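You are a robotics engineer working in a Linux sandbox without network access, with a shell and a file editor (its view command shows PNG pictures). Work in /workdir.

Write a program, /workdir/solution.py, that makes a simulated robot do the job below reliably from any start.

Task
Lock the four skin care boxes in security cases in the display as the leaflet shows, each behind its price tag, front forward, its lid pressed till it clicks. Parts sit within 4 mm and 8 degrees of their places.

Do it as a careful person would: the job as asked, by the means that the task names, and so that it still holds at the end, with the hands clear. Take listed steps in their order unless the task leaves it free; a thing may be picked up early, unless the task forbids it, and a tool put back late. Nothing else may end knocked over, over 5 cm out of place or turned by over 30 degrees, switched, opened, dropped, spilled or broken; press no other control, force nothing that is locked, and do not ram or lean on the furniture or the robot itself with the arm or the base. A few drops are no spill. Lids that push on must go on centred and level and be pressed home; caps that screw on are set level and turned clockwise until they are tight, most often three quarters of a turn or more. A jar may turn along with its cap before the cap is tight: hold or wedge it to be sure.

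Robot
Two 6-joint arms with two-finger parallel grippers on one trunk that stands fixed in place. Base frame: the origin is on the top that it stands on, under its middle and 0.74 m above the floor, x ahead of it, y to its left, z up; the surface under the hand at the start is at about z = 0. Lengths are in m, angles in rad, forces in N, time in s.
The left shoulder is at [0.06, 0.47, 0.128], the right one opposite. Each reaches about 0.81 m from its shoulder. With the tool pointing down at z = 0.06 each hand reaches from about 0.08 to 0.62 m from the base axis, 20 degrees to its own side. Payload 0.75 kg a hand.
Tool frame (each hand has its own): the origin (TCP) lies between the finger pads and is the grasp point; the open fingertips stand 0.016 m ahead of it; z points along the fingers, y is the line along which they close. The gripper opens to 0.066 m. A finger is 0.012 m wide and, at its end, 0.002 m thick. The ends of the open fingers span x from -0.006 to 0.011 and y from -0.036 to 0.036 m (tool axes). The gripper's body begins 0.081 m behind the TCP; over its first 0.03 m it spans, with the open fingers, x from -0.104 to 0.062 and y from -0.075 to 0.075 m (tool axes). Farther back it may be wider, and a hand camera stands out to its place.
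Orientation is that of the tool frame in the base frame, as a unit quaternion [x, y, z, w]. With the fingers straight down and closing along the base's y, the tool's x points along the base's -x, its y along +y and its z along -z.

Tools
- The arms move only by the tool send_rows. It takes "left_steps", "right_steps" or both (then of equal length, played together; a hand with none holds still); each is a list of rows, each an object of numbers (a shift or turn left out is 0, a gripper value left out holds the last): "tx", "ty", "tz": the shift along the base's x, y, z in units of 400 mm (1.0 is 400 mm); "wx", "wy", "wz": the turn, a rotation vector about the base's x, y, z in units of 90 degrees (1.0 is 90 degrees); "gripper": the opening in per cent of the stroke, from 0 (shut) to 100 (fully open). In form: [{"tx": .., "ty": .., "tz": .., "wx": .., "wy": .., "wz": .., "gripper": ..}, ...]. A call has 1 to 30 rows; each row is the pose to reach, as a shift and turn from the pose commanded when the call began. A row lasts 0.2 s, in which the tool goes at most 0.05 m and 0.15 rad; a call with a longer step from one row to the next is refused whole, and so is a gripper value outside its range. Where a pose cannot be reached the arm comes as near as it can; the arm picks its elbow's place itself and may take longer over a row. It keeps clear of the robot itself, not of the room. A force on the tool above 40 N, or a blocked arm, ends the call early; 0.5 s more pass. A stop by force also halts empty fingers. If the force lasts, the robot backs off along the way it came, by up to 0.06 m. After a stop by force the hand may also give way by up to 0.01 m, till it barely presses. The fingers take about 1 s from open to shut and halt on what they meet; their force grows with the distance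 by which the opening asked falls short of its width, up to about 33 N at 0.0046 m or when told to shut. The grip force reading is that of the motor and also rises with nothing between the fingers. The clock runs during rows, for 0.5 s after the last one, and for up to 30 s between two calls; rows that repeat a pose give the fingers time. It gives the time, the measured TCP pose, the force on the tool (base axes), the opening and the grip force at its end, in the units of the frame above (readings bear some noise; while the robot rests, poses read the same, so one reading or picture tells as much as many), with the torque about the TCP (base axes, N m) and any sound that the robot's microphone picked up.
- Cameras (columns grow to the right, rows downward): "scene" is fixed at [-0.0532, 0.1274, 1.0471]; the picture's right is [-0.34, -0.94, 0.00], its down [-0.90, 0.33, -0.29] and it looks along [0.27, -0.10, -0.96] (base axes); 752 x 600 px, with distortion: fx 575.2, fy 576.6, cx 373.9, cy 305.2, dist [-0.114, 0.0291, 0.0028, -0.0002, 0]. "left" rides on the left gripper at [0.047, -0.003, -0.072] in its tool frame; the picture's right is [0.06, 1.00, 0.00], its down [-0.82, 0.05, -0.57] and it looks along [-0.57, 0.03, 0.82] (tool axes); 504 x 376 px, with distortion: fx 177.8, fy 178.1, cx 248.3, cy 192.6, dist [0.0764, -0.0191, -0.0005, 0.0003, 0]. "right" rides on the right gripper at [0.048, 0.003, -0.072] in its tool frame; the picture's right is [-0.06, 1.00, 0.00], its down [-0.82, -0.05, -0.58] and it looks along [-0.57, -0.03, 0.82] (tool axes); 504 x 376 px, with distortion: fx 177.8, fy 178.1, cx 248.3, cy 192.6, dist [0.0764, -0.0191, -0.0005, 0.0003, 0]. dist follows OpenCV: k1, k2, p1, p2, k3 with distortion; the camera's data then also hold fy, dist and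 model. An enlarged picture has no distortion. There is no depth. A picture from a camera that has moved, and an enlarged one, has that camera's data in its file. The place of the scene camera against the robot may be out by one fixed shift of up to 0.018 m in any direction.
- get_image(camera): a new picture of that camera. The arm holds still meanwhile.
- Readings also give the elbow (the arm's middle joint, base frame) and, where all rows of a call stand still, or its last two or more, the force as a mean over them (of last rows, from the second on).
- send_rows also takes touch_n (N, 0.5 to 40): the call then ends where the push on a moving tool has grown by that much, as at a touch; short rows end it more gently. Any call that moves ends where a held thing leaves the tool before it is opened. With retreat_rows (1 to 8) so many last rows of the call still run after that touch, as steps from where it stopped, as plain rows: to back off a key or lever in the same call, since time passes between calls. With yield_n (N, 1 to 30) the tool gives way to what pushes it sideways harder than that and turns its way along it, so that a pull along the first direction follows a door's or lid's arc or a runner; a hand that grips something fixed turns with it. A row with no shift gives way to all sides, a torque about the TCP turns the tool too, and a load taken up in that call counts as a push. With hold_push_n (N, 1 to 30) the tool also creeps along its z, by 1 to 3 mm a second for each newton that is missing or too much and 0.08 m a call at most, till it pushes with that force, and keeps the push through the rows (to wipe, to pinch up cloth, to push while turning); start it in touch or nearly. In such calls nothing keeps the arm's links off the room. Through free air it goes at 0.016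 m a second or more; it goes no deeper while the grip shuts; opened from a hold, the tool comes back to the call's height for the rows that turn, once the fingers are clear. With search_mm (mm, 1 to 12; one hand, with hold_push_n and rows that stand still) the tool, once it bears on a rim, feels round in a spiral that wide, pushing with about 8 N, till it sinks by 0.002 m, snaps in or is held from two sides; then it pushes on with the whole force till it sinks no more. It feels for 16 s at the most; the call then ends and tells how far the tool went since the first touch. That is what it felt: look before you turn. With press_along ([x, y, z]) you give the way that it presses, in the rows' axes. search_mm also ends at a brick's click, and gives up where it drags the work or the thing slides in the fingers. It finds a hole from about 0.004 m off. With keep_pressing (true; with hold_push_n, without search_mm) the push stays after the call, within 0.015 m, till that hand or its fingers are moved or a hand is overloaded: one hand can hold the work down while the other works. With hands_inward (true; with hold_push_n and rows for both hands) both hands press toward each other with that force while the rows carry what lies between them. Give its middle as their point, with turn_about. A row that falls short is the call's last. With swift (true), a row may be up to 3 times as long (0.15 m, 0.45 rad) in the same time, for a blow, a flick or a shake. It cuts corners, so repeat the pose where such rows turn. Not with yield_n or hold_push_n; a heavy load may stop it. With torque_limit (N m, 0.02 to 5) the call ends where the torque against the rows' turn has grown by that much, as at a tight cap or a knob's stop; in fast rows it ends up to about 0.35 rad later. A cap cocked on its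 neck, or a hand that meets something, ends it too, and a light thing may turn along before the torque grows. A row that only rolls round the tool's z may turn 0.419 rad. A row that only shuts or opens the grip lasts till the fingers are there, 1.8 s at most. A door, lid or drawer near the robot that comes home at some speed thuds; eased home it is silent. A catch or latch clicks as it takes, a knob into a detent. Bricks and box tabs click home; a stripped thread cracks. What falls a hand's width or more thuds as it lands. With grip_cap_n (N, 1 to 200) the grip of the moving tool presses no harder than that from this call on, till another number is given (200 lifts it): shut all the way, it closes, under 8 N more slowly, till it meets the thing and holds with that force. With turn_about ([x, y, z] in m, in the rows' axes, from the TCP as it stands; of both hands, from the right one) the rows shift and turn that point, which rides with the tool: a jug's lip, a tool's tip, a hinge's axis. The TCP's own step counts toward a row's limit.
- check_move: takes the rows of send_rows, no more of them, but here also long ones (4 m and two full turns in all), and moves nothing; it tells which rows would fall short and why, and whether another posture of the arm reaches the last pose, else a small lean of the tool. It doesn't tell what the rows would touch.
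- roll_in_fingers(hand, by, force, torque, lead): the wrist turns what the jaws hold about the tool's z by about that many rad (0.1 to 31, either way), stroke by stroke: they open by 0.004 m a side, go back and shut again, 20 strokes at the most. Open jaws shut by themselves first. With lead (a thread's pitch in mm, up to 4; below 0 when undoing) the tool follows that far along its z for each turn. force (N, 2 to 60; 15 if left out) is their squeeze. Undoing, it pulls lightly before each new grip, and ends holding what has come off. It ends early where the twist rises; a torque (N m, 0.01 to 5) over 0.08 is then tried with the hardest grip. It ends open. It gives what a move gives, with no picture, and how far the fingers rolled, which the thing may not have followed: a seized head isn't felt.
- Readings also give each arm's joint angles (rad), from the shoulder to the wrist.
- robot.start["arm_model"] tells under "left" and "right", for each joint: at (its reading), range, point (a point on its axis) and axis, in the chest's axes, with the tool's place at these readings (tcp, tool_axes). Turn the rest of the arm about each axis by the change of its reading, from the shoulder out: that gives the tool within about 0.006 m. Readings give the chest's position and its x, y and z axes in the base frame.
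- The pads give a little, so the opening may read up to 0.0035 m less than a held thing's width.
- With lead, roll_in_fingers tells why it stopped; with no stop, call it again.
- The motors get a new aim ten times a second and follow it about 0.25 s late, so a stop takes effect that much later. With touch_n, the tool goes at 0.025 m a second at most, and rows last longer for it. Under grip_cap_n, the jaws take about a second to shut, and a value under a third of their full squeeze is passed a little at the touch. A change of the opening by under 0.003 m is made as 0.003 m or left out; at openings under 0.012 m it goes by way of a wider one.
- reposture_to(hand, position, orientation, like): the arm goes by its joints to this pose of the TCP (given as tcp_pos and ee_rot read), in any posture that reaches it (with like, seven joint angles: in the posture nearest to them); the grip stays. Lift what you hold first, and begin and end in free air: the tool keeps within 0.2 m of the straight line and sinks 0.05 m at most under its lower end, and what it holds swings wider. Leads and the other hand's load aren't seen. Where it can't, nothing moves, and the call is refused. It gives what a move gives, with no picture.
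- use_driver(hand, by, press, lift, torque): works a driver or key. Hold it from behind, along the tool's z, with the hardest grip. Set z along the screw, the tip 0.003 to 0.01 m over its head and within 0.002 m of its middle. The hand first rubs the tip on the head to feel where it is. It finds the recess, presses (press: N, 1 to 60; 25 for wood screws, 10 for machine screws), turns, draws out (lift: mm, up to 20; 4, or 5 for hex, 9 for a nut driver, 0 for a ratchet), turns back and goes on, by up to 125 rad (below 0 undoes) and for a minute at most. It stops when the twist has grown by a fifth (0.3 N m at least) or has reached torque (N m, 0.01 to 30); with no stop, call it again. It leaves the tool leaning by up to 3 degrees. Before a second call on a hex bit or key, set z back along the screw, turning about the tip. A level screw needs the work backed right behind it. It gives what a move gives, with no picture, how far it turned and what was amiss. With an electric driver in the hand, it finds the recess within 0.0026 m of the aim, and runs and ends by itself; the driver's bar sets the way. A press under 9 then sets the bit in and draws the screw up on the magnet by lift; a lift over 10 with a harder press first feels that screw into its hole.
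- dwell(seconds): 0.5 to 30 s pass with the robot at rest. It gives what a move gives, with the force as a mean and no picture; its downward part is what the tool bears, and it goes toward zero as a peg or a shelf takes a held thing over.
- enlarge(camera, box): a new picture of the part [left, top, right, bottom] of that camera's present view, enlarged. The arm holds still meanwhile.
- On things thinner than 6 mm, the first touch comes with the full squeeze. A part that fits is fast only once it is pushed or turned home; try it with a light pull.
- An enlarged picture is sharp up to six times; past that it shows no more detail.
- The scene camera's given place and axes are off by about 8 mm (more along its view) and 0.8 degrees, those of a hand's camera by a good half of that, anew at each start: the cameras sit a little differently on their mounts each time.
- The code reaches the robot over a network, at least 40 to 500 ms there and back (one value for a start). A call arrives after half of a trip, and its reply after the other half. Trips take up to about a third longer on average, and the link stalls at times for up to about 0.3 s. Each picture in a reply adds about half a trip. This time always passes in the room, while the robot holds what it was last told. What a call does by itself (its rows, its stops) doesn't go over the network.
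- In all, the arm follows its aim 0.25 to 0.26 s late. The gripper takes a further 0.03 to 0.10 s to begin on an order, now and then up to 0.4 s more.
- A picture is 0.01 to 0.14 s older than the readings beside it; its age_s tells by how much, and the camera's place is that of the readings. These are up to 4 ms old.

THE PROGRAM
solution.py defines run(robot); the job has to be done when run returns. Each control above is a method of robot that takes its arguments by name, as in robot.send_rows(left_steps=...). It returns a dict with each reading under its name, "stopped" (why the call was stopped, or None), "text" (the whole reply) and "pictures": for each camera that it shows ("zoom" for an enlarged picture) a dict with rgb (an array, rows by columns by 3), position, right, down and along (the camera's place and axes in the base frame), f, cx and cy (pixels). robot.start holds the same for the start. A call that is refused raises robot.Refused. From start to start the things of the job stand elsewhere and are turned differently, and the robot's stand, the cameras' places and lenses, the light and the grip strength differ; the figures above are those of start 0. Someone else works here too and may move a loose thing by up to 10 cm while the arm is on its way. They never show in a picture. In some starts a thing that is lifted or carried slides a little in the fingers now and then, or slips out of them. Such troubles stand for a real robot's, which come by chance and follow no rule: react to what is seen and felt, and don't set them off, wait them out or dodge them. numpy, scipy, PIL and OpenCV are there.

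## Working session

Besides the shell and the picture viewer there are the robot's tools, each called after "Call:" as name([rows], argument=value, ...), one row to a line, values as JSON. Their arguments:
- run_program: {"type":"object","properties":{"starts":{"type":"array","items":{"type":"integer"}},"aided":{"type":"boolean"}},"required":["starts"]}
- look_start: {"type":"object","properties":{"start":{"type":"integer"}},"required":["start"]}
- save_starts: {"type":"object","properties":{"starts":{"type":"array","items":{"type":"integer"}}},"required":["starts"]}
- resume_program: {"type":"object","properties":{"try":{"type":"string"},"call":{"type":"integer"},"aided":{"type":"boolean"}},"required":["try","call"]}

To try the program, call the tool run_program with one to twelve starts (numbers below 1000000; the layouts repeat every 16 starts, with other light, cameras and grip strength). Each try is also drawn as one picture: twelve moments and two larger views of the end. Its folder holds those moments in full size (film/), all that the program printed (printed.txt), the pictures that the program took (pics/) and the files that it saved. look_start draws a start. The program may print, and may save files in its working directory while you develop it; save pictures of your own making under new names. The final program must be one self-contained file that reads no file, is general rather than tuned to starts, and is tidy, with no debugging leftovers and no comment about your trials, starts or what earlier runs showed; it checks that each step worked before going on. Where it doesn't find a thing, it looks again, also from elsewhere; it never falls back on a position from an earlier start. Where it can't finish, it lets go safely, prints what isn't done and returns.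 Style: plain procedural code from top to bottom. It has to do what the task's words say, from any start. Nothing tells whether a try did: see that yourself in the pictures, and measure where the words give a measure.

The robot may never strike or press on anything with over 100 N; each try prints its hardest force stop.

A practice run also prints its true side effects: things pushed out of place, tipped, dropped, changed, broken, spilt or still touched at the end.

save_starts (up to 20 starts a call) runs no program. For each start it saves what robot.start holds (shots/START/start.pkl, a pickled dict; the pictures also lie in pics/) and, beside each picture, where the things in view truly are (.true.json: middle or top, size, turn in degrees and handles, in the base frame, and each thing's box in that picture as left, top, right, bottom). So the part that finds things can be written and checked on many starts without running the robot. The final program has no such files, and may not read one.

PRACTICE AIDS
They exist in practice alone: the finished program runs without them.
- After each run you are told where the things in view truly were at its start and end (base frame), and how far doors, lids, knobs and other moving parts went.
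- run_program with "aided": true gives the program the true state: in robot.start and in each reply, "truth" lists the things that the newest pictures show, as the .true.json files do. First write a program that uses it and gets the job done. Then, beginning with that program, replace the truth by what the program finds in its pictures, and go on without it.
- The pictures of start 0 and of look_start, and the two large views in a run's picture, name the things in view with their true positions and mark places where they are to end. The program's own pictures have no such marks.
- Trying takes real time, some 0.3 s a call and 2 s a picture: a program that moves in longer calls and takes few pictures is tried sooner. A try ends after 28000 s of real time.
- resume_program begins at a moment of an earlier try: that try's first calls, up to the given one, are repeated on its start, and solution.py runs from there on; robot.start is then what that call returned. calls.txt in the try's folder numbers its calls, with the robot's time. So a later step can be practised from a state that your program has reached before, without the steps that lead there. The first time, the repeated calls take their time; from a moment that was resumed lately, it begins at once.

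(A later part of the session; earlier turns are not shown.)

```bash
cd /workdir; cat src/25_search.py src/27_fallen.py src/40_eyes.py
```

```text
# ---------------------------------------------------------------- searching a picture for things

COUNT = {"leaflet": 1, "display": 1, "serum": 1, "night cream": 1, "day cream": 1, "sun fluid": 1,
         "tall lid": 2, "wide lid": 2, "tall case": 2, "wide case": 2}
# A material's hue, how far it may stray, and its least and greatest lightness, all against the table's colour.
MATERIAL = {"leaflet": ((0.90, 0.97, 1.13), 0.1, 0.95, 3.0), "display": ((0.87, 0.95, 1.18), 0.25, 0.05, 0.75),
            "serum": ((0.80, 0.70, 1.50), 0.25, 0.15, 1.6), "night cream": ((1.77, 0.54, 0.69), 0.33, 0.15, 1.6),
            "day cream": ((0.40, 1.16, 1.45), 0.33, 0.15, 1.6), "sun fluid": ((1.60, 0.94, 0.46), 0.33, 0.15, 1.6),
            "lid": ((0.87, 0.95, 1.18), 0.25, 0.05, 0.75), "knob": ((0.82, 0.95, 1.23), 0.13, 0.7, 1.6),
            "case": ((0.85, 0.96, 1.19), 0.13, 0.5, 1.3), "rail": ((0.95, 1.3, 0.75), 0.25, 0.2, 1.8)}
CELL = 4 * MM
TABLE = np.stack(np.meshgrid(np.arange(-0.08, 0.84, CELL), np.arange(-0.62, 0.62, CELL), [0.0], indexing="ij"), axis=-1)[:, :, 0]
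# The robot's own feet on the table: middle and radius.
FEET = (((0.0, 0.0), 0.05), ((0.06, 0.47), 0.1), ((0.06, -0.47), 0.1))


def material_of(kind):
    return kind if kind in MATERIAL else kind.split()[1]


def resting(shift_mm, turn_deg):
    """Covariance of a thing that rests on something level."""
    return spread(np.array([shift_mm, shift_mm, 0.15]), np.array([0.05, 0.05, turn_deg]))


def table_colour(picture, camera):
    uv, depth = project(picture, camera, TABLE[25:150:2, 25:-25:2])
    colours = pixels_at(picture["rgb"], uv)[in_view(picture, uv) & (depth > 0.02)]
    warmth = (colours[:, 0] - colours[:, 2]) / (colours.sum(axis=1) + 1)
    plain = (warmth > 0.04) & (warmth < 0.2) & (colours[:, 1] > colours[:, 2])
    return np.median(colours[plain], axis=0) if plain.sum() > 20 else np.array([130.0, 118.0, 96.0])


def likeness(picture, camera, material, points):
    """How much the picture shows this material at these points, from 0 to 1."""
    if "table" not in picture:
        picture["table"] = table_colour(picture, camera)
    hue, stray, dim, bright = MATERIAL[material]
    uv, depth = project(picture, camera, points)
    colour = np.maximum(pixels_at(picture["rgb"], uv), 1) / picture["table"]
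    light = colour.mean(axis=-1)
    alike = np.exp(-(norm(colour / light[..., None] - hue) / stray) ** 4)
    return alike * np.clip(np.minimum(light - dim, bright - light) / 0.1 + 0.5, 0, 1) * in_view(picture, uv) * (depth > 0.02)


def blurred(grid, width):
    return cv2.GaussianBlur(grid, (0, 0), width / CELL, borderType=cv2.BORDER_CONSTANT)


def seeds(picture, camera, kind, known, fallen):
    """Places where a patch of this kind's material shows.  An upright lid is told by its knob, the display by its rail."""
    material, width = material_of(kind), np.sqrt(SIZE[kind][:2].prod())
    height = solid_blocks([dict(kind=kind, pose=stances(kind, False)[0])])[0][0][2, 3]
    points = TABLE + UP * (SIZE[kind][2] if material in ("lid", "display") else height)
    alike = likeness(picture, camera, material, points)
    lit = alike > 0.05
    alike[lit] *= ~hidden(camera[:3, 3], points[lit] + 0.02 * (points[lit] - camera[:3, 3]), solid_blocks(known), 3 * MM)
    for middle, radius in FEET:
        alike[norm(TABLE[..., :2] - middle) < radius] = 0
    merits = [blurred(alike, 0.3 * width) - 0.7 * blurred(alike, 0.9 * width)]
    if material == "lid":
        hole = cv2.morphologyEx(alike, cv2.MORPH_CLOSE, np.ones((8, 8), np.uint8), borderValue=0) - alike
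        merits = [blurred(hole * likeness(picture, camera, "knob", points), 8 * MM)] + merits * fallen
    if material == "display":
        merits = [100 * blurred(likeness(picture, camera, "rail", points), 0.5 * width) * blurred(alike, 0.3 * width)]
    places, span = [], 2 * int(0.4 * width / CELL) + 1
    for merit in merits:
        peaks = np.argwhere((merit >= cv2.dilate(merit, np.ones((span, span), np.uint8))) & (merit > 0.1))
        for i, j in sorted(peaks, key=lambda at: -merit[at[0], at[1]])[:4 if kind in MATERIAL else 12]:
            patch = alike * (norm(points - points[i, j]) < 1.2 * SIZE[kind].max())
            point = np.tensordot(patch, points) / patch.sum() if kind in BOXES else points[i, j]
            places.append(sighted(picture, camera, project(picture, camera, point)[0], height))
    return places


def stances(kind, fallen):
    """The ways in which a thing can rest on the table."""
    size = SIZE[kind]
    if kind == "leaflet":
        return [pose(UP * 0.135, rot_z(a * DEG) @ rot_x(60 * DEG)) for a in range(-130, -49, 5)]
    if kind == "display":
        return [pose(UP * size[2] / 2, rot_z(a * DEG)) for a in range(-130, -49, 5)]
    square = size[0] == size[1]
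    ways = [(np.eye(3), size[2], 90 if square else 180)]
    if fallen:
        round_about = 180 if kind in BOXES else 360
        ways += [(rot_x(90 * DEG), size[1], round_about)] + [(rot_y(90 * DEG), size[0], round_about)] * (not square)
        ways += [(rot_x(180 * DEG), size[2], ways[0][2])] * (kind not in BOXES)
    return [pose(UP * height / 2, rot_z(a * DEG) @ R) for R, height, turn in ways for a in range(0, turn, 15)]


def filled(picture, camera, thing, known):
    """How much of a thing's opaque body shows its material."""
    T, size = solid_blocks([thing])[0]
    points = place(T, np.array(list(itertools.product((-0.35, 0, 0.35), repeat=3))) * size)
    points = points[in_view(picture, project(picture, camera, points)[0]) & ~hidden(camera[:3, 3], points, solid_blocks(known))]
    return likeness(picture, camera, material_of(thing["kind"]), points[None]).mean() if len(points) else 0.0


def best_near(picture, camera, kind, seed, known, fallen):
    """The pose near a seed in which a thing of this kind fits the picture best."""
    eye = camera["pose"]
    uv, depth = project(picture, eye, seed)
    radius = (12 * MM + 0.22 * SIZE[kind].max()) * picture["f"] / depth
    guesses = []
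    for T in stances(kind, fallen):
        body = solid_blocks([dict(kind=kind, pose=T)])[0][0][:3, 3]
        edges = visible_edges(picture, eye, dict(kind=kind, pose=shifted(T, sighted(picture, eye, uv, body[2]) - body)), known)
        for shift, score in best_shifts(picture, [edges], radius, max(1, round(radius / 11)), 1):
            guesses.append((score, shifted(T, sighted(picture, eye, uv + shift, body[2]) - body)))
    fits = []
    first = int(np.clip(0.3 * radius, 3, 9))
    for _, T in sorted(guesses, key=lambda guess: -guess[0])[:4 if fallen else 2]:
        refined, (thing,) = fit([picture], camera, [dict(kind=kind, pose=T, cov=resting(30, 20))], (first, first // 2 + 1, 2, 2), known)
        merit = thing["support"] * min(1, 0.4 + filled(picture, refined["pose"], thing, known)) * min(1, thing["seen"] / 8)
        middle = sighted(picture, eye, project(picture, refined["pose"], thing["pose"][:3, 3])[0], T[2, 3])
        fits.append(dict(thing, merit=merit, pose=pose(middle, thing["pose"][:3, :3]), cov=resting(10, 5)))
    return max(fits, key=lambda thing: thing["merit"], default=None)


def sighted(picture, camera, uv, height):
    """The point at this height that a pixel shows."""
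    ray = camera[:3, :3] @ np.r_[uv - picture["centre"], picture["f"]]
    return camera[:3, 3] + ray * (height - camera[2, 3]) / min(ray[2], -1e-3)


def overlap(a, b):
    """Whether two things would stand in each other."""
    return clearance([pose()], bounds([a]), bounds([b])) < -6 * MM


def search(picture, camera, wanted, known, fallen=False):
    """Look all over a picture for the wanted kinds (one entry a thing); those that are found come back."""
    wanted, found = list(wanted), []
    for material in MATERIAL:
        kinds = [kind for kind in COUNT if kind in wanted and material_of(kind) == material]
        others = list(known) + found
        places = seeds(picture, camera["pose"], kinds[0], others, fallen) if kinds else []
        options = [best_near(picture, camera, kind, seed, others, fallen) for seed in places for kind in kinds]
        for thing in sorted(filter(None, options), key=lambda thing: -thing["merit"]):
            if thing["merit"] > 0.5 and thing["kind"] in wanted and not any(overlap(thing, o) for o in list(known) + found):
                wanted.remove(thing["kind"])
                found.append(thing)
    return found


# ---------------------------------------------------------------- reading a box's front and a lid's top

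# Bands of light print on a face: from and to in shares of its height, counted from the top, and strength.
PRINT_BACK = ((0.11, 0.56, 0.25), (0.63, 0.91, 1.0))
PRINT_FRONT = {"serum": ((0.31, 0.43, 0.4), (0.55, 0.62, 1.0), (0.75, 0.81, 0.3)),
               "sun fluid": ((0.31, 0.43, 0.3), (0.49, 0.67, 1.0), (0.75, 0.81, 0.25)),
               "night cream": ((0.28, 0.41, 0.6), (0.45, 0.72, 1.0), (0.75, 0.8, 0.3)),
               "day cream": ((0.28, 0.41, 0.7), (0.45, 0.72, 0.9), (0.75, 0.8, 0.3))}
INK = {"serum": (0.3, 0.7, 0), "night cream": (0, 0.6, 0.4), "day cream": (0.9, 0.1, 0), "sun fluid": (0, 0.3, 0.7)}


def symmetries(kind, tumbled=False):
    """The turns that map a thing's outline on itself."""
    turns = [rot_z(a * DEG) for a in range(0, 360, 90 if SIZE[kind][0] == SIZE[kind][1] else 180)]
    return [pose(R=R) for R in turns + [R @ rot_x(np.pi) for R in turns] * tumbled]


def print_match(picture, camera, kind, T, bands, known):
    """How well the face of a box towards its -y shows these bands of print; 0 where it isn't seen well."""
    share = np.linspace(0.06, 0.95, 60)
    across, down = np.meshgrid(np.linspace(-0.33, 0.33, 15), share)
    points = place(T, np.stack([across, np.full_like(down, -0.5), 0.5 - down], axis=-1) * SIZE[kind])
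    uv = project(picture, camera, points)[0]
    slant = -T[:3, 1] @ unit(camera[:3, 3] - points[30, 7])
    clear = in_view(picture, uv).ravel() & ~hidden(camera[:3, 3], points.reshape(-1, 3), solid_blocks(known), MM)
    if slant < 0.13 or clear.mean() < 0.97 or norm(uv[0, 7] - uv[-1, 7]) < 18:
        return 0.0
    pattern = sum(level * ((share > a) & (share < b)) for a, b, level in bands)
    profiles = np.c_[(pixels_at(picture["rgb"], uv) @ INK[kind]).mean(axis=1), np.convolve(pattern, np.hanning(6), "same")]
    trend = np.vander(share, 2)
    seen, wanted = (profiles - trend @ np.linalg.lstsq(trend, profiles, rcond=None)[0]).T
    return seen @ unit(wanted) / np.sqrt(seen @ seen + 1.2 ** 2 * len(seen))


def read_front(picture, camera, thing, others):
    """Turn a box's frame so that its printed front lies towards -y, if the picture tells."""
    kind = thing["kind"]
    poses = [thing["pose"] @ S for S in symmetries(kind, thing.get("tumbled", False))]
    scores = np.array([print_match(picture, camera, kind, T, PRINT_FRONT[kind], others)
                       + print_match(picture, camera, kind, T @ pose(R=rot_z(np.pi)), PRINT_BACK, others) for T in poses])
    second, best = np.sort(scores)[-2:]
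    if best > 0.62 and best - second > 0.25:
        thing.update(pose=poses[scores.argmax()], read=True)


def read_knob(picture, camera, thing, others):
    """Turn a lid's frame so that its knob lies towards +z, if the picture tells."""
    T, top = thing["pose"], SIZE[thing["kind"]][2] / 2
    sight = unit(camera[:3, 3] - T[:3, 3])
    away, facing = sorted([T, T @ pose(-UP * LID_KNOB, rot_x(np.pi))], key=lambda T: T[:3, 2] @ sight)
    points = place(facing, np.r_[circle(0, 0, top, 6 * MM, 8), circle(0, 0, top - LID_KNOB, 17 * MM, 8)])
    uv = project(picture, camera, points)[0]
    if facing[:3, 2] @ sight > 0.35 and in_view(picture, uv).all() and not hidden(camera[:3, 3], points, solid_blocks(others), MM).any():
        knob, face = (pixels_at(picture["rgb"], uv.reshape(2, 8, 2)) @ LIGHT + 3)
        true = facing if np.sort(knob / face)[2] > 1.25 else away
        thing.update(pose=shifted(true, UP * (T[2, 3] - true[2, 3])), read=True)


def unread(thing):
    """Whether a thing's outline leaves open which way round it is."""
    return not thing.get("read") and (thing["kind"] in BOXES or "lid" in thing["kind"] and thing.get("tumbled", False))


def read(picture, camera, thing, known):
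    if unread(thing):
        (read_front if thing["kind"] in BOXES else read_knob)(picture, camera, thing, [other for other in known if other is not thing])


# ---------------------------------------------------------------- finding a thing that fell or was moved

def silhouettes(picture, camera, things, margin):
    """The pixels that these things cover, with a margin."""
    covered = np.zeros_like(picture["free"])
    for thing in things:
        corners = np.array(list(itertools.product((-0.5, 0.5), repeat=3))) * (SIZE[thing["kind"]] + 2 * margin)
        uv = project(picture, camera, place(thing["pose"], corners))[0]
        cv2.fillConvexPoly(covered, cv2.convexHull(np.rint(uv).astype(np.int32)), 1)
    return covered


def parts_among(things):
    return [thing for thing in things if thing["kind"] not in ("display", "leaflet")]


def without_parts(picture, camera, things):
    """The picture's colours with the parts painted out."""
    covered = silhouettes(picture, camera, parts_among(things), 7 * MM)
    return cv2.inpaint(np.clip(picture["rgb"], 0, 255).astype(np.uint8), covered, 5, cv2.INPAINT_TELEA).astype(np.float32)


def covered_by(picture, camera, chain):
    """The pixels that a chain of balls covers; each row of it is a middle and a radius."""
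    covered, balls = np.zeros_like(picture["free"]), np.linspace(chain[:-1], chain[1:], 16).reshape(-1, 4)
    for uv, depth, radius in zip(*project(picture, camera, balls[:, :3]), balls[:, 3]):
        if depth > 0.05:
            cv2.circle(covered, np.rint(uv).astype(int).tolist(), int(radius * picture["f"] / depth), 1, -1)
    return covered


def arm_chain(hand, q):
    elbow, wrist, T, _ = links(hand, q)
    upper = (rot_z(q[0]) @ rot_y(q[1]))[:, 2]
    middles = [SHOULDER[hand] + length * upper for length in (0, 0.09, 0.25)] + [elbow, wrist, place(T, (-0.02, 0, -0.1)), T[:3, 3]]
    return np.c_[middles, (0.055, 0.035, 0.04, 0.07, 0.06, 0.1, 0.06)]


def robot_cover(job, picture):
    """The pixels of a scene picture that the arms, the post or its head may cover."""
    chains = [np.array([(0, 0, 0.03, 0.04), (-0.02, 0, 0.11, 0.026), (-0.15, 0, 0.55, 0.026), (-0.13, 0, 0.62, 0.03), (-0.12, 0, 0.68, 0.07)])]
    chains += [arm_chain(hand, joints_now(job, hand)) for hand in HANDS]
    return np.max([covered_by(picture, job["scene"]["pose"], chain) for chain in chains], axis=0)


def unexplained(job, picture):
    """The pixels of a scene picture that differ from the bare table and that neither a known thing nor the robot covers."""
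    now, bare = [cv2.GaussianBlur(rgb, (0, 0), 1) + 15 for rgb in (picture["rgb"], job["bare"])]
    ratio = np.log(now / bare)
    ratio -= np.median(ratio, axis=(0, 1))
    light = ratio.mean(axis=-1)
    changed = ((light < -0.45) | (light > 0.25) | (norm(ratio - light[..., None]) > 0.08)).astype(np.uint8)
< truncated lines 269-331 >


def rated(zoom, eye, thing, covers):
    """A fit with its merit: by its edges, by its colour and by the share of the changed pixels that it covers."""
    colour = min(1, 0.55 + filled(zoom, eye, thing, []) * 0.9) * (filled(zoom, eye, thing, []) > 0.1)
    merit = thing["support"] * min(1, thing["seen"] / 20) * colour * min(1, 0.2 + covers)
    return dict(thing, merit=merit - 0.06 * thing["aslant"], zoom=zoom)


def fits_in_scene(job, picture, kind, enough):
    """The poses in which the scene camera may show a missing thing, the likeliest first.  The search ends at a merit that is enough."""
    eye, known, fits = job["scene"]["pose"], on_table(job), []
    for slot in seats_for(job, kind):
        thing = dict(kind=kind, aslant=False, pose=goal_pose(job, kind, slot), cov=resting(2, 3))
        zoom = enlarged(job, picture, thing["pose"][:3, 3])
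        fits.append(rated(zoom, eye, fit([zoom], steady(eye), [thing], (9, 6, 4, 3, 2), known)[1][0], 1))
    patches = changed_patches(picture, eye, unexplained(job, picture), SIZE[kind].max())
    patches += [np.argwhere(silhouettes(picture, eye, [other], 0))[:, ::-1] for other in known if other.get("missed")]
    patches = [(patch.astype(int), sighted(picture, eye, patch.mean(axis=0), 0.03)) for patch in patches if len(patch)]
    zooms = [enlarged(job, picture, spot) for _, spot in patches]
    for aslant, ((patch, spot), zoom) in itertools.product((False, True), zip(patches, zooms)):
        if not aslant or max([thing["merit"] for thing in fits] + [0]) < enough:
            for thing in poses_near(job, zoom, kind, spot, [R for R in attitudes(kind) if flat(R) != aslant]):
                fits.append(rated(zoom, eye, thing, silhouettes(picture, eye, [thing], 3 * MM)[patch[:, 1], patch[:, 0]].mean()))
    distinct = []
    for thing in sorted(fits, key=lambda thing: -thing["merit"] - 0.15 * (not thing["aslant"])):
        if thing["merit"] > 0.3 and not any(within(thing["pose"], other["pose"], kind, 6 * MM, 8 * DEG) for other in distinct):
            distinct.append(thing)
    return sorted(distinct[:6], key=lambda thing: -thing["merit"])


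def turned_like(T, like, kind):
    """Among the poses that give a thing the same outline, the one that is turned most like another."""
    return min((T @ S for S in symmetries(kind, kind in BOXES)), key=lambda T: norm(offset(T, like)[3:]))


def within(T, other, kind, shift, turn):
    d = offset(turned_like(T, other, kind), other)
    return norm(d[:3]) < shift and norm(d[3:]) < turn


def cross_checked(job, picture, camera, guess):
    """A fit in the scene camera's picture, refined and rated anew in a hand camera's, which tells its distance."""
    ray, kind = unit(guess["pose"][:3, 3] - job["scene"]["pose"][:3, 3]), guess["kind"]
    loose = spread(1.5, 5)
    loose[:3, :3] += np.outer(ray, ray) * (10 * MM) ** 2
    starts = [] if guess["aslant"] else [dict(guess, cov=resting(2, 3))]
    starts += [dict(guess, pose=shifted(guess["pose"], ray * depth), cov=loose, aslant=True) for depth in np.arange(-96, 37, 12) * MM]
    fits = [fit([picture], camera, [start], (8, 5, 3, 2, 2), on_table(job))[1][0] for start in starts
            if start["pose"][2, 3] > half_height(kind, start["pose"]) - 8 * MM]
    most = max([thing["seen"] for thing in fits] + [20])
    for thing in fits:
        thing["support"] *= min(1, thing["seen"] / (0.5 * most))
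        thing["merit"] = (guess["merit"] + thing["support"] - 0.12 * thing["aslant"]) / 2
    return max(fits, key=lambda thing: thing["merit"], default=dict(guess, merit=0))


# ---------------------------------------------------------------- where a hand truly is
# The readings are off by errors that the hand camera reveals.  A Kalman filter keeps them for each arm:
# joint offsets (6), sag (2), the foot's place (6), the tool's seat (6) and a rest that changes on the way (6).

ERROR_SIZE = np.r_[[2.5 * DEG] * 6, [DEG] * 2, [2 * MM] * 3, [0.3 * DEG] * 3, [2 * MM] * 3, [0.6 * DEG] * 3, [MM] * 3, [0.3 * DEG] * 3]


def sag(q, errors):
    return np.array([0, errors[6] * (np.sin(q[1]) + np.sin(q[1] + q[2]) - 1), errors[7] * (np.sin(q[1] + q[2]) - 1), 0, 0, 0])


def foot_error(hand, errors):
    return nudged(pose(SHOULDER[hand]), errors[8:14]) @ pose(-SHOULDER[hand])


def true_tool(hand, q, errors):
    """The tool's true pose at these readings of the joints."""
    T = tool_pose(hand, q + errors[:6] + sag(q, errors))
    return nudged(foot_error(hand, errors) @ T @ nudged(pose(), errors[14:20]), errors[20:])


def joints_for(job, hand, T):
    """The readings of the joints at which the tool truly has this pose."""
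    errors = job[hand]["errors"]
    T = inverse(foot_error(hand, errors)) @ nudged(T, -errors[20:]) @ inverse(nudged(pose(), errors[14:20]))
    q = joint_angles(hand, T) - errors[:6]
    return q - sag(q, errors)


def joints_now(job, hand):
    return joint_angles(hand, reading(job, hand))


def tool_now(job, hand):
    return true_tool(hand, joints_now(job, hand), job[hand]["errors"])


def error_gradient(hand, q, errors, mount):
    """The true pose of what is mounted on the tool, and how it moves with each error."""
    T = true_tool(hand, q, errors) @ mount
    return T, np.array([offset(true_tool(hand, q, errors + 1e-5 * e) @ mount, T) / 1e-5 for e in np.eye(len(errors))]).T


def doubt_at(job, hand, q):
    """How far the tool may be from where it is thought to be at these joint angles (one standard deviation)."""
    H = error_gradient(hand, q, job[hand]["errors"], pose())[1][:3]
    return np.sqrt(np.linalg.eigvalsh(H @ job[hand]["doubt"] @ H.T).max())


def camera_mount(picture, given):
    """How well a picture shows the open fingers, and where the hand camera sits by them."""
    fits = []
    for depth in (-8 * MM, 0, 8 * MM):
        fingers = dict(kind="fingers", pose=pose(given[:3, 2] * depth), cov=spread(8, 0.5))
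        for shift, _ in best_shifts(picture, [visible_edges(picture, given, fingers)], 30, 2, 1):
            fingers["pose"] = shifted(fingers["pose"], given[:3, :2] @ shift * 0.07 / picture["f"])
            fits += fit([picture], steady(given), [fingers])[1]
    best = max(fits, key=lambda fingers: fingers["support"], default=dict(support=0, pose=pose()))
    return best["support"], inverse(best["pose"]) @ given if best["support"] > 0.4 else given


def mask_fingers(job, hand, picture):
    covered = np.zeros_like(picture["free"])
    for side in (-1, 1):
        outline = finger_outline(side, job["reply"][hand + "_width"])
        rest = outline[[3, 0, 0]] + np.array([(1.5, 200, 0), (-10, 200, -25), (-10, 3, -25)]) * MM * [1, side, 1]
        cv2.fillPoly(covered, [np.rint(project(picture, job[hand]["mount"], np.r_[outline, rest])[0]).astype(np.int32)], 1)
    covered[:16] = 1
    picture["free"] &= 1 - cv2.dilate(covered, np.ones((7, 7), np.uint8))
    return picture


def picture_of(job, camera):
    return prepare(job["robot"].get_image(camera=camera)["pictures"][camera])


def among(thing, things):
    return any(thing is other for other in things)


def without(job, thing):
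    """The job as it would stand without this thing."""
    return dict(job, things=[other for other in job["things"] if other is not thing])


def on_table(job):
    """The things whose place is known and that no hand holds."""
    return [thing for thing in job["things"] if not thing.get("lost") and not thing.get("held")]


def present_grip(picture, arm):
    """The grip that fits the picture best: the last one, or one to which the load can have slid between the pads."""
    eye = steady(arm["mount"])
    load = dict(arm["load"], held=False, pose=inverse(arm["grip"]), cov=spread(2, 3))
    last = fit([picture], eye, [load], (5, 3, 2))[1][0]
    if last["support"] > 0.8:
        return arm["grip"]
    guesses = []
    for turn, drop, sideways in itertools.product(np.arange(-30, 31, 5) * DEG, np.arange(-4, 25, 4) * MM, np.arange(-12, 13, 3) * MM):
        T = pose(PAD + (sideways, 0, drop), rot_y(turn)) @ pose(-PAD) @ load["pose"]
        edges = visible_edges(picture, eye["pose"], dict(load, pose=T))
        guesses += [(score - 0.3 * abs(turn), T) for _, score in best_shifts(picture, [edges], 3, 3, 1)]
    best, most = arm["grip"], last["support"] + 0.1
    for _, T in sorted(guesses, key=lambda guess: -guess[0])[:6]:
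        new = fit([picture], eye, [dict(load, pose=T, cov=spread(np.array([5, 1, 5]), np.array([2, 6, 1])))])[1][0]
        merit = new["support"] * min(1, new["seen"] / max(last["seen"], 1)) ** 0.5 - 0.4 * norm(offset(new["pose"], load["pose"])[3:])
        if merit > most:
            best, most = inverse(new["pose"]), merit
    return best


def anchored(job, thing):
    """A part has little play in its slot, so each picture reckons it from its place anew."""
    kind = thing["kind"]
    if thing.get("slot") is None:
        return thing
    return dict(thing, prior=turned_like(goal_pose(job, kind, thing["slot"]), thing["pose"], kind),
                cov=resting(1.3, 1.5) if kind in BOXES else resting(0.8, 1))


def learn_errors(arm, hand, q, camera):
    """Correct an arm's errors by the measured pose of its camera."""
    before = arm["errors"]
    for _ in range(3):
        eye, H = error_gradient(hand, q, arm["errors"], arm["mount"])
        S = H @ arm["doubt"] @ H.T
        gain = arm["doubt"] @ H.T @ np.linalg.inv(S)
        arm["errors"] = before + gain @ (offset(camera["pose"], eye) + H @ (arm["errors"] - before))
    arm["doubt"] = arm["doubt"] - gain @ (S - camera["cov"]) @ gain.T


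def look(job, hand, focus=(), picture=None):
    """Measure the hand, its load and the things in its view.  False if the picture doesn't match what is expected."""
    picture = mask_fingers(job, hand, picture or picture_of(job, hand))
    arm, q = job[hand], joints_now(job, hand)
    kept = np.r_[np.ones(20), np.full(6, np.exp(-norm(q - arm["looked_at"]) / 0.3))]
    arm["errors"] = arm["errors"] * kept
    arm["doubt"] = arm["doubt"] * np.outer(kept, kept) + np.diag(ERROR_SIZE ** 2 * np.r_[np.full(20, 0.0004), 1.15 - kept[20:] ** 2])
    arm["looked_at"] = q
    eye, H = error_gradient(hand, q, arm["errors"], arm["mount"])
    camera = dict(pose=eye, cov=H @ arm["doubt"] @ H.T)
    blur = 2.5 * picture["f"] * np.sqrt(np.trace(camera["cov"][3:, 3:]) / 3 + np.trace(camera["cov"][:3, :3]) / 3 / 0.17 ** 2)
    load = [arm["load"]] if arm["load"] else []
    for thing in load:
        arm["grip"] = present_grip(picture, arm)
        thing["pose"] = eye @ inverse(arm["grip"] @ arm["mount"])
        thing["cov"] = lever(thing["pose"][:3, 3] - tool_now(job, hand)[:3, 3])
        thing["cov"] = thing["cov"] @ spread(2, 3) @ thing["cov"].T
    known = on_table(job) + load
    amount = {id(thing): visible_edges(picture, eye, thing, known)["weight"].sum() for thing in known}
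    near = [t for t in on_table(job) if amount[id(t)] > 3 and t["kind"] != "leaflet" and (among(t, focus) or not t.get("missed"))]
    chosen = load + sorted(near, key=lambda t: -amount[id(t)] - 1000 * among(t, focus))[:7]
    others = [thing for thing in known if not among(thing, chosen)]
    start = [anchored(job, thing) for thing in chosen]
    refined, fitted = align(picture, camera, start, others, blur if blur > 7 else 0)
    if match(fitted) < 0.8:
        wider = align(picture, camera, start, others, max(1.5 * blur, 16))
        if match(wider[1]) > match(fitted) + 0.03:
            refined, fitted = wider
    arm.update(picture=picture, eye=refined)
    for thing in known:
        thing.update(seen=0, support=0)
    for thing, new in zip(chosen, fitted):
        thing.update(seen=new["seen"], support=new["support"])
    for thing, new in zip(load, fitted):
        if confirmed(thing):
            arm["grip"] = inverse(new["pose"]) @ refined["pose"] @ inverse(arm["mount"])
            thing["pose"] = new["pose"] if match(fitted) >= 0.5 else tool_now(job, hand) @ inverse(arm["grip"])
    if match(fitted) < 0.5:
        return False
    learn_errors(arm, hand, q, refined)
    for thing, new in list(zip(chosen, fitted))[len(load):]:
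        if confirmed(thing) and thing["kind"] != "display":
            if thing.get("slot") is None or thing["seen"] > 12 and thing["support"] > 0.75:
                thing.update(pose=new["pose"], cov=new["cov"] + resting(0.4, 0.4))
            read(picture, refined["pose"], thing, known)
            thing["missed"] = False
        elif thing["seen"] > 18 and thing["support"] < 0.2 and thing["kind"] != "display" and thing.get("slot") is None:
            thing["missed"] = True
    return True


def confirmed(thing):
    """Whether the last picture showed a thing where it is thought to be."""
    return thing["seen"] > 6 and thing["support"] > 0.55


# ---------------------------------------------------------------- the scene camera

STAND = dict(kind="stand", pose=pose(), cov=spread(0.3, 0.03))


def enlarged(job, picture, point):
    """An enlarged picture of the scene camera that shows some 0.3 m round a point."""
    at, depth = project(picture, job["scene"]["pose"], point)
    ray = (at - picture["centre"]) / picture["f"]
    uv = picture["centre"] + picture["f"] * ray * (1 + np.dot(picture["barrel"], [ray @ ray, (ray @ ray) ** 2]))
    whole = np.array(picture["free"].shape[::-1])
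    half = whole / np.clip(2500 * depth / picture["f"], 1.5, 6) / 2
    uv = np.clip(uv, half, whole - half)
    return prepare(job["robot"].enlarge(camera="scene", box=[int(v) for v in np.r_[uv - half, uv + half]])["pictures"]["zoom"])


def first_survey(job):
    """Calibrate the scene camera and find the things in its picture."""
    picture = picture_of(job, "scene")
    given = dict(pose=picture["given"], cov=spread(12, 0.8))
    camera, plates = align(picture, given, [STAND], [], 45)
    camera = camera if match(plates) > 0.4 else given
    things = search(picture, camera, [kind for kind in COUNT for _ in range(COUNT[kind])], [])
    pictures = [picture]
    for reaches in ((5, 3, 2, 2), (8, 5, 3, 2, 2)):
        start = [dict(thing, cov=resting(10, 5)) for thing in things]
        camera, (_, *things) = fit(pictures, dict(given, pose=camera["pose"], prior=given["pose"]), [STAND] + start, reaches)
        job["scene"] = camera
        if len(pictures) == 1:
            points = [t["pose"][:3, 3] for t in things if t["kind"] in BOXES or (t["kind"] != "display" and t["merit"] < 0.7)]
            points += [p for t in things if t["kind"] == "display" for p in place(t["pose"], [(-0.09, 0, 0), (0.09, 0, 0)])]
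            pictures += [enlarged(job, picture, point) for point in points]
    job["things"] = [dict(t, cov=t["cov"] + resting(0.4, 0.4 * (t["kind"] != "display"))) for t in things if t["support"] > 0.5]
    job["bare"] = without_parts(picture, camera["pose"], job["things"])
    for thing, zoom in itertools.product(job["things"], pictures[1:]):
        read(zoom, camera["pose"], thing, job["things"])
```

```bash
cd /workdir; cat src/70_find.py src/90_main.py
```

```text
# ---------------------------------------------------------------- looking again

HEADINGS = np.arange(8) * np.pi / 4


def visit(job, point, headings, back, height, focus=()):
    """Take the hand that gets there best to where its camera looks at a point from one of these headings."""
    views = [(hand, pose(point * [1, 1, 0] + rot_z(a) @ (back, 0, height), rot_z(a) @ rot_x(np.pi))) for hand in HANDS for a in headings]
    views = [(hand, T) for hand, T in views if room(joints_for(job, hand, T)) > 0.06
             and clearance([T], hand_blocks(STROKE), obstacles(job)) > 0.02 and let_near(job, hand, T, 10 * MM)]
    if not views:
        return None
    hand, T = max(views, key=lambda view: min(room(joints_for(job, *view)), 0.5) - 0.1 * job[view[0]]["parked"])
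    park(job, other_hand(hand))
    travel(job, hand, T, STROKE, height)
    look(job, hand, focus)
    return hand


def go_round(job, thing):
    """Look at a thing from its sides till its print or its knob tells which way round it is."""
    T, kind = thing["pose"], thing["kind"]
    axes = [2] if "lid" in kind else [1, 0] if SIZE[kind][0] == SIZE[kind][1] else [1]
    sides = [np.arctan2(sign * T[1, i], sign * T[0, i]) for sign in (-1, 1) for i in axes]
    for (turn, height), side in itertools.product(((0, 0.15), (0.6, 0.15), (-0.6, 0.15), (0, 0.2)), sides):
        if unread(thing) and not thing.get("missed"):
            visit(job, thing["pose"][:3, 3], [side + turn], 0.1, height, [thing])
    if thing.get("missed") or unread(thing) and thing.get("failures", 0) < 2:
        raise Trouble("it is not seen which way round the %s is" % kind)


def absent(job):
    """The kinds of the things whose place isn't known, one entry a thing."""
    there = [thing["kind"] for thing in job["things"] if not thing.get("lost")]
    return [kind for kind in COUNT if kind != "leaflet" for _ in range(COUNT[kind] - there.count(kind))]


def uncovered(job):
    """The parts that lie loose or uppermost in their slot."""
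    return [thing for thing in parts_among(on_table(job)) if thing.get("slot") is None or in_slot(job, thing["slot"])[-1] is thing]


def lose(job, thing):
    """A thing is not where it was thought to be.  What was under it in its slot has to be looked at again."""
    slot = thing.get("slot")
    thing.update(lost=True, missed=False, slot=None, tumbled=thing.get("tumbled") or slot is not None)
    for other in in_slot(job, slot)[-1:]:
        other["missed"] = True


def take_in(job, thing, found):
    """Enter where a thing was found.  One that has fallen truly into its place may stay there."""
    lose(job, thing)
    before, kind, T = dict(thing), thing["kind"], found["pose"]
    tumbled = not upright(T) or "case" not in kind and (before["tumbled"] or "lid" in kind)
    thing.update(pose=T, cov=found["cov"] + resting(1, 1), lost=False, read=False, tumbled=tumbled)
    for slot in seats_for(job, kind) if "pose" in before else ():
        goal = goal_pose(job, kind, slot)
        d = offset(turned_like(T, goal, kind), goal)
        if "case" in kind:
            seated = norm(d[:2]) < 2.5 * MM and abs(d[2]) < 4 * MM and norm(d[3:]) < 3 * DEG
        elif kind in BOXES:
            seated = kind in parts_of(slot) and before.get("read") and norm(offset(before["pose"], goal)[3:]) < 25 * DEG
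        else:
            seated = before.get("clicked")
        if seated and norm(d[:2]) < 4 * MM and abs(d[2]) < 7 * MM and norm(d[3:]) < 7 * DEG:
            thing.update(pose=goal, slot=slot, read=True, tumbled=False)
            in_slot(job, slot)[-2:][0]["missed"] = False


def check_in_scene(job, picture, thing):
    """See whether the scene camera shows a thing where it is thought to be; where that isn't plain, enlarge."""
    others, outline = on_table(without(job, thing)), silhouettes(picture, job["scene"]["pose"], [thing], 0)
    _, (new,) = fit([picture], job["scene"], [dict(thing, cov=resting(1, 1.5))], (2, 2), others)
    if (new["support"] < 0.8 or thing.get("missed")) and (outline & robot_cover(job, picture)).sum() < 0.3 * outline.sum():
        zoom = enlarged(job, picture, thing["pose"][:3, 3])
        _, (new,) = fit([zoom], job["scene"], [dict(thing, cov=thing["cov"] + resting(3, 4))], (10, 7, 4, 3, 2), others)
        if new["seen"] > 20:
            thing["missed"] = new["support"] < (0.45 if over_display(job, thing["pose"][:3, 3]) else 0.65)
        if new["seen"] > 20 and not thing["missed"] and thing.get("slot") is None:
            thing.update(pose=new["pose"], cov=new["cov"] + resting(1.5, 1))


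def examine(job, thing, fits):
    """Have a hand camera look at the likeliest fit from the far side, and rate all the fits anew."""
    before, point = dict(thing), fits[0]["pose"][:3, 3]
    away, height = np.arctan2(*(point - job["scene"]["pose"][:3, 3])[1::-1]), max(0.16, point[2] + 0.11)
    try:
        thing.update(pose=fits[0]["pose"], lost=False, missed=True, slot=None)
        hand = visit(job, point, away + HEADINGS[:5] - np.pi / 2, 0.08, height) or visit(job, point, HEADINGS, 0.02, height + 0.04)
        if hand:
            fits = [cross_checked(without(job, thing), job[hand]["picture"], job[hand]["eye"], guess) for guess in fits]
            park(job, hand)
    finally:
        thing.update(pose=before["pose"], lost=before.get("lost"), missed=before.get("missed"), slot=before.get("slot"))
    return sorted(fits, key=lambda found: -found["merit"])


def find_again(job, picture, thing):
    """Search the scene camera's picture for a thing, and make sure of it from a second side."""
    fits = fits_in_scene(without(job, thing), picture, thing["kind"], 0.8 if thing.get("failures", 0) < 3 else 2)
    fits = examine(job, thing, fits) if fits else []
    if fits and fits[0]["merit"] > 0.55:
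        take_in(job, thing, fits[0])
        read(fits[0]["zoom"], job["scene"]["pose"], thing, on_table(job))


def survey(job):
    """Check the things in the scene camera's picture, and search it for those that are no longer where they were."""
    for hand in HANDS:
        park(job, hand)
    picture = picture_of(job, "scene")
    for thing in uncovered(job):
        check_in_scene(job, picture, thing)
    for thing in sorted(job["things"], key=lambda thing: not thing.get("lost")):
        if thing.get("missed") and not thing.get("lost"):
            check_in_scene(job, picture, thing)
        if thing.get("missed") or thing.get("lost"):
            find_again(job, picture, thing)


def check_by_hand(job):
    """Have a hand camera look at the things that are in doubt.  True if they are all there."""
    doubted = [thing for thing in on_table(job) if thing.get("missed")]
    for thing in doubted:
        hand = visit(job, thing["pose"][:3, 3], HEADINGS, 0.02, 0.19, [thing])
        thing["missed"] = False
        if not (hand and confirmed(thing)) if thing.get("slot") is None else hand and thing["seen"] > 15 and thing["support"] < 0.35:
            lose(job, thing)
    return not any(thing.get("lost") for thing in doubted)


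def hunt(job):
    """Search with the hand cameras for what the scene camera doesn't show, first where it was last."""
    places = [thing["pose"][:3, 3] for thing in job["things"] if thing.get("lost")]
    places += [np.array([x, y * side, 0]) for x, y in ((0.14, 0.15), (0.32, 0.1), (0.26, 0.34), (0.42, 0.28), (0.25, 0.5)) for side in (1, -1)]
    for point in places:
        hand = visit(job, point, HEADINGS, 0.02, 0.19) if absent(job) else None
        fallen = any(thing.get("lost") and thing.get("tumbled") for thing in job["things"])
        for found in search(job[hand]["picture"], job[hand]["eye"], absent(job), on_table(job), fallen) if hand else ():
            lost = [thing for thing in job["things"] if thing.get("lost") and thing["kind"] == found["kind"]]
            if found["merit"] > 0.65:
                thing = lost[0] if lost else dict(kind=found["kind"])
                job["things"] += [] if lost else [thing]
                take_in(job, thing, found)


# ---------------------------------------------------------------- the job

MOST_FAILURES = 8


def begin(robot):
    """Clear the scene camera's view, find the things and calibrate the hands."""
    job = dict(robot=robot, reply=robot.start, things=[])
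    for hand in HANDS:
        job[hand] = dict(errors=np.zeros(len(ERROR_SIZE)), doubt=np.diag(ERROR_SIZE ** 2), looked_at=np.zeros(6),
                         load=None, opening=STROKE, lag_up=LAG_UP.copy(), lag_down=LAG_DOWN.copy(), parked=True, failed=[],
                         berth=best_berth(hand, prepare(robot.start["pictures"]["scene"])))
        reposture(job, hand, berths(hand)[0])
        reposture(job, hand, job[hand]["berth"])
    first_survey(job)
    for hand in HANDS:
        at_start, picture = dict(job, reply=robot.start), prepare(robot.start["pictures"][hand])
        given = inverse(reading(at_start, hand)) @ picture["given"]
        mounts = [camera_mount(picture, given)]
        if mounts[0][0] < 0.8:
            mounts.append(camera_mount(picture_of(job, hand), given))
        job[hand]["mount"] = max(mounts, key=lambda mount: mount[0])[1]
        look(at_start, hand, picture=picture)
    return job


def next_pairs(job):
    """The parts to move next, each with a slot that lacks it: a held one, a fallen one, else those of the first step that isn't finished."""
    loose = [thing for thing in parts_among(on_table(job)) if thing.get("slot") is None and thing.get("failures", 0) < MOST_FAILURES]
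    strays = [thing for thing in loose if thing.get("tumbled") and thing.get("failures", 0) < 4]
    for thing in [thing for thing in job["things"] if thing.get("held")] + [thing for thing in strays if not upright(thing["pose"])]:
        return [(thing, slot) for slot in range(len(POCKETS)) if thing["kind"] in lacking(job, slot)]
    pairs = [(thing, slot) for slot in range(len(POCKETS)) for thing in loose if lacking(job, slot)[:1] == [thing["kind"]]]
    pairs = [(thing, slot) for thing, slot in pairs if len(in_slot(job, slot)) == min(len(in_slot(job, other)) for _, other in pairs)]
    return [pair for pair in pairs if among(pair[0], strays)] or pairs


def recover(job):
    """After a step that failed: rise clear, and find out what the hands hold and where the things are."""
    for hand in HANDS:
        arm, load = job[hand], job[hand]["load"]
        if load and not grasping(job, hand, arm["width"]):
            load.update(pose=tool_now(job, hand) @ inverse(arm["grip"]), held=False, lost=True, tumbled=True)
            arm["load"] = load = None
        if not arm["parked"]:
            if not load:
                set_opening(job, hand, max(job["reply"][hand + "_width"], arm["opening"]))
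            now = tool_now(job, hand)
            glide(job, hand, shifted(now, UP * max(0.01, 0.16 - now[2, 3])))
            if load:
                if not arm["synced"]:
                    reposture(job, hand, reading(job, hand))
                look(job, hand)
                return
    for _ in range(3 * ("display" not in absent(job))):
        survey(job)
        if check_by_hand(job):
            break
    hunt(job)


def work(job):
    """Move part after part; after any trouble, and once at the end, look everything over."""
    robot, troubled, checked = job["robot"], bool(absent(job)), False
    for _ in range(70):
        thing = None
        try:
            if troubled or any(other.get("missed") for other in on_table(job)):
                recover(job)
            pairs = [] if "display" in absent(job) else next_pairs(job)
            if not pairs and checked:
                return
            troubled = checked = not pairs
            for thing, _ in pairs:
                if unread(thing) and not thing.get("held"):
                    go_round(job, thing)
            if pairs:
                thing = pairs[0][0]
                plan = plan_move(job, pairs)
                thing = plan["thing"]
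                if not thing.get("held"):
                    pick(job, plan)
                put(job, plan)
                thing["failures"] = thing.get("failures", 0) + (not plan.get("helps", True))
        except (Trouble, robot.Refused):
            troubled = True
            if thing:
                thing["failures"] = thing.get("failures", 0) + 1
                thing["regrip"] = thing.get("held", False) and thing["failures"] % 3 == 0


def clear_hand(job, hand):
    """Set what a hand still holds down on the nearest free spot, as it hangs, and take the hand away."""
    arm, load = job[hand], job[hand]["load"]
    if load:
        T, spots = tool_now(job, hand) @ inverse(arm["grip"]), free_spots(job, load)[0]
        goal = pose(spots[norm(spots - T[:3, 3]).argmin()] + UP * half_height(load["kind"], T), T[:3, :3])
        travel(job, hand, shifted(goal, UP * 0.02) @ arm["grip"])
        glide(job, hand, goal @ arm["grip"], 0.03)
        let_go(job, hand, goal, None)
    park(job, hand)


def run(robot):
    job = begin(robot)
    work(job)
    for hand in HANDS:
        try:
            clear_hand(job, hand)
        except (Trouble, robot.Refused) as trouble:
            print("Not done: the %s hand is not clear (%s)." % (hand, trouble))
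    for slot, (_, _, box) in enumerate(POCKETS):
        for kind in lacking(job, slot):
            print("Not done: the %s is not in its place behind the %s tag." % (kind, box))
    if not any(lacking(job, slot) for slot in range(len(POCKETS))):
        print("All four boxes are locked in their cases.")
```

```bash
cd /workdir; sed -n 52,120p src/27_fallen.py; cat src/30_arm.py src/35_motion.py
```

```text
    ratio -= np.median(ratio, axis=(0, 1))
    light = ratio.mean(axis=-1)
    changed = ((light < -0.45) | (light > 0.25) | (norm(ratio - light[..., None]) > 0.08)).astype(np.uint8)
    covered = silhouettes(picture, job["scene"]["pose"], parts_among(on_table(job)), 3 * MM) | robot_cover(job, picture)
    return cv2.morphologyEx(changed & picture["free"] & (1 - covered), cv2.MORPH_OPEN, np.ones((2, 2), np.uint8))


def changed_patches(picture, camera, changed, size):
    """The largest patches of changed pixels over the table that a thing of this size could make, each as its pixels."""
    uv = np.argwhere(changed)[:, ::-1].astype(float)
    spots = np.array([sighted(picture, camera, at, 0.03) for at in uv]).reshape(-1, 3)
    inside = np.all((spots[:, :2] > TABLE[0, 0, :2]) & (spots[:, :2] < TABLE[-1, -1, :2]), axis=1)
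    uv, patches = uv[inside], []
    while len(uv) > 25 and len(patches) < 4:
        trials = uv[::len(uv) // 200 + 1]
        radius = 0.6 * size * picture["f"] / norm(spots[inside].mean(axis=0) - camera[:3, 3])
        middle = trials[np.argmax([(norm(uv - at) < radius).sum() for at in trials])]
        near = norm(uv - uv[norm(uv - middle) < 1.3 * radius].mean(axis=0)) < 1.3 * radius
        patches += [uv[near]] * bool(near.sum() > 25)
        uv = uv[~near] if near.sum() > 25 else uv[:0]
    return patches


def attitudes(kind):
    """Turns, some 15 degrees apart, that cover the ways in which a thing can lie."""
    period, turns = 90 if SIZE[kind][0] == SIZE[kind][1] else 180, []
    for lean in range(0, 91 if kind in BOXES else 181, 15):
        count = max(1, round(period * np.sin(lean * DEG) / 15))
        for roll, turn in itertools.product(np.arange(count) * period / count, range(0, 360 if lean % 180 else period, 15)):
            turns.append(rot_z(turn * DEG) @ rot_x(lean * DEG) @ rot_z(roll * DEG))
    return turns


def flat(T):
    return np.abs(T[2, :3]).max() > 0.998


def half_height(kind, R):
    """How far a thing reaches below its middle."""
    return np.abs(R[2, :3]) @ SIZE[kind] / 2


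def over_display(job, point):
    return np.all(np.abs(place(inverse(display_of(job)["pose"]), point)[:2]) < SIZE["display"][:2] / 2 + 3 * MM)


def poses_near(job, zoom, kind, spot, turns):
    """Fits of a thing near a spot in an enlarged picture: flat on the table or on the display, or aslant at any height."""
    eye, known = job["scene"]["pose"], on_table(job)
    uv, depth = project(zoom, eye, spot)
    radius, guesses, fits = 0.42 * SIZE[kind].max() * zoom["f"] / depth, [], []
    for R in turns:
        thing = dict(kind=kind, tumbled=True, pose=pose(sighted(zoom, eye, uv, half_height(kind, R) + 0.012), R))
        shifts = best_shifts(zoom, [visible_edges(zoom, eye, thing)], radius, max(1, round(radius / 10)), 1)
        guesses += [(score, uv + shift, R) for shift, score in shifts]
    for _, at, R in sorted(guesses, key=lambda guess: -guess[0])[:8 + len(turns) // 40]:
        for level in (0, SIZE["display"][2]) if flat(R) else (0.02,):
            thing = dict(kind=kind, tumbled=True, aslant=not flat(R), cov=resting(20, 15) if flat(R) else spread(15, 12),
                         pose=pose(sighted(zoom, eye, at, half_height(kind, R) + level), R))
            if thing["aslant"]:
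                thing["pose"] = fit([zoom], steady(eye), [thing], (10, 8, 5, 3))[1][0]["pose"]
                fits += fit([zoom], steady(eye), [thing], (9, 6, 4, 3, 2, 2))[1]
            elif (level > 0) == over_display(job, thing["pose"][:3, 3]):
                thing = fit([zoom], steady(eye), [thing], (9, 6, 4, 3, 2, 2), known)[1][0]
                fits += [] if any(overlap(thing, other) for other in known) else [thing]
    return fits


def rated(zoom, eye, thing, covers):


# ---------------------------------------------------------------- arm geometry

UPPER_ARM, ELBOW_OFFSET, FOREARM, HAND_LENGTH = np.hypot(0.3, 0.06), np.arctan2(0.06, 0.3), 0.3, 0.1997
JOINT_LOW = np.array([-2.9, -1.7, 0.3, -1.6, 0.15, -3.02])
JOINT_HIGH = np.array([2.9, 1.2, 3.05, 1.6, 2.18, 3.02])


def links(hand, q):
    """Elbow, wrist, tool pose and joint axes at these joint angles."""
    waist = rot_z(q[0])
    fore = waist @ rot_y(q[1] + q[2])
    rolled = fore @ rot_z(q[3])
    R = rolled @ rot_y(q[4]) @ rot_z(q[5])
    elbow = SHOULDER[hand] + UPPER_ARM * (waist @ rot_y(q[1] + ELBOW_OFFSET))[:, 2]
    wrist = elbow + FOREARM * fore[:, 2]
    axes = np.array([UP, waist[:, 1], waist[:, 1], fore[:, 2], rolled[:, 1], R[:, 2]])
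    return elbow, wrist, pose(wrist + HAND_LENGTH * R[:, 2], R), axes


def tool_pose(hand, q):
    return links(hand, q)[2]


def joint_angles(hand, T):
    """Joint angles for a tool pose; beyond reach, those of the stretched arm."""
    w = T[:3, 3] - HAND_LENGTH * T[:3, 2] - SHOULDER[hand]
    c = np.clip((w @ w - UPPER_ARM ** 2 - FOREARM ** 2) / (2 * UPPER_ARM * FOREARM), -1, 0.975)
    bend, swing = np.arccos(c), np.arctan2(w[1], w[0])
    lean = np.arctan2(np.hypot(w[0], w[1]), w[2]) - np.arctan2(FOREARM * np.sin(bend), UPPER_ARM + FOREARM * c)
    M = (rot_z(swing) @ rot_y(lean + bend)).T @ T[:3, :3]
    return np.array([swing, lean - ELBOW_OFFSET, bend + ELBOW_OFFSET, np.arctan2(M[1, 2], M[0, 2]),
                     np.arccos(np.clip(M[2, 2], -1, 1)), np.arctan2(M[2, 1], -M[2, 0])])


def joint_room(q):
    """The least distance of any joint from its limit."""
    return min((q - JOINT_LOW).min(), (JOINT_HIGH - q).min())


def jacobian(hand, q):
    elbow, wrist, T, axes = links(hand, q)
    pivots = np.array([SHOULDER[hand], SHOULDER[hand], elbow, wrist, wrist, wrist])
    return np.c_[np.cross(axes, T[:3, 3] - pivots), axes].T


def lever(arm_vector):
    """How a nudge of a frame moves a frame that is fixed to it at this distance."""
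    A = np.eye(6)
    A[:3, 3:] = np.cross(arm_vector, np.eye(3))
    return A


# ---------------------------------------------------------------- moving by the readings

LAG_UP = np.array([3.0, -2.0, 1.0, 3.0, 5.0, 3.0]) / 1000
LAG_DOWN = np.array([-3.0, -36.0, -15.0, -3.0, -4.0, -3.0]) / 1000


def reading(job, hand):
    return pose(job["reply"][hand + "_tcp_pos"], Rotation.from_quat(job["reply"][hand + "_ee_rot"]).as_matrix())


def reposture(job, hand, T):
    """Go to a pose in free air; the pose commanded is then known exactly."""
    q, side = joint_angles(hand, T), -np.sign(SHOULDER[hand][1])
    job["reply"] = job["robot"].reposture_to(hand=hand, position=T[:3, 3].tolist(),
                                             orientation=Rotation.from_matrix(T[:3, :3]).as_quat().tolist(),
                                             like=np.insert(q * [side, 1, 1, side, 1, side], 2, 0).tolist())
    job[hand].update(command=T, synced=True)


def rows_to(start, poses):
    steps = [offset(T, start) / np.repeat([0.4, np.pi / 2], 3) for T in poses]
    return [dict(zip(("tx", "ty", "tz", "wx", "wy", "wz"), step.tolist())) for step in steps]


def send(job, hand, commands, opening=None):
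    """Play commanded poses, with more rows between those that lie too far apart."""
    arm = job[hand]
    poses = []
    for T in commands:
        last = poses[-1] if poses else arm["command"]
        d = offset(T, last)
        n = int(max(norm(d[:3]) / 0.049, norm(d[3:]) / 0.148)) + 1
        poses += [nudged(last, d * (i + 1) / n) for i in range(n)]
    while poses:
        batch = list(itertools.takewhile(lambda T: norm(offset(T, arm["command"])[3:]) < 2.9, poses[:30]))
        rows = rows_to(arm["command"], batch)
        if opening is not None:
            for row in rows:
                row["gripper"] = float(np.clip(100 * opening / STROKE, 0, 100))
        reply = job["reply"] = job["robot"].send_rows(**{hand + "_steps": rows})
        arm["command"], poses = batch[-1], poses[len(batch):]
        if arm["load"] and any(sound in str(reply.get("heard")) for sound in ("snap", "click")):
            arm["load"]["clicked"] = True
        if "out of reach" in reply["text"]:
            arm["failed"].append(true_tool(hand, joint_angles(hand, batch[-1]), arm["errors"]))
        if reply["stopped"] or "out of reach" in reply["text"]:
            for side in HANDS if reply["stopped"] else [hand]:
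                job[side].update(command=reading(job, side), synced=False)
            raise Trouble("the %s arm fell short: %s" % (hand, reply["stopped"] or "out of reach"))


def lag_scale(hand, q):
    """The shoulder's friction grows with the load of the outstretched arm."""
    return np.array([1, max(norm((links(hand, q)[1] - SHOULDER[hand])[:2]), 0.12) / 0.43, 1, 1, 1, 1])


def follow(job, hand, path, opening=None):
    """Take the joints along a path, each commanded ahead by its friction lag, and learn that lag anew."""
    arm = job[hand]
    first = last = joint_angles(hand, reading(job, hand))
    ahead = (joint_angles(hand, arm["command"]) - first) / lag_scale(hand, first)
    way, commands = np.zeros(6), []
    for q in path:
        going = np.abs(q - last) > 0.0012
        way = np.where(going, np.sign(q - last), way)
        last = np.where(going, q, last)
        lag = np.where(way > 0, arm["lag_up"], np.where(way < 0, arm["lag_down"], ahead))
        commands.append(tool_pose(hand, np.clip(q + lag * lag_scale(hand, q), JOINT_LOW - 0.1, JOINT_HIGH + 0.015)))
    send(job, hand, commands + commands[-1:], opening)
    now = joint_angles(hand, reading(job, hand))
    behind = (joint_angles(hand, arm["command"]) - now) / lag_scale(hand, now)
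    if arm["synced"] and np.abs(now - path[-1]).max() < 0.02:
        arm["lag_up"] += 0.5 * (way > 0) * np.clip(behind - arm["lag_up"], -0.006, 0.006)
        arm["lag_down"] += 0.5 * (way < 0) * np.clip(behind - arm["lag_down"], -0.006, 0.006)


def timed(hand, corners, speed):
    """Joint angles, one set a row, along a line of joint angles; it starts and ends slowly."""
    poses = [tool_pose(hand, q) for q in corners]
    steps = [offset(b, a) for a, b in zip(poses, poses[1:])]
    marks = np.r_[0, np.cumsum([max(norm(d[:3]) / (0.2 * speed), norm(d[3:]) / 0.13, 1e-6) for d in steps])]
    pace = np.ones(int(marks[-1] + 1.9))
    pace[0] *= 0.7
    pace[-1] *= 0.35
    at = np.cumsum(pace) / pace.sum() * marks[-1]
    return np.array([np.interp(at, marks, column) for column in np.transpose(corners)]).T
```

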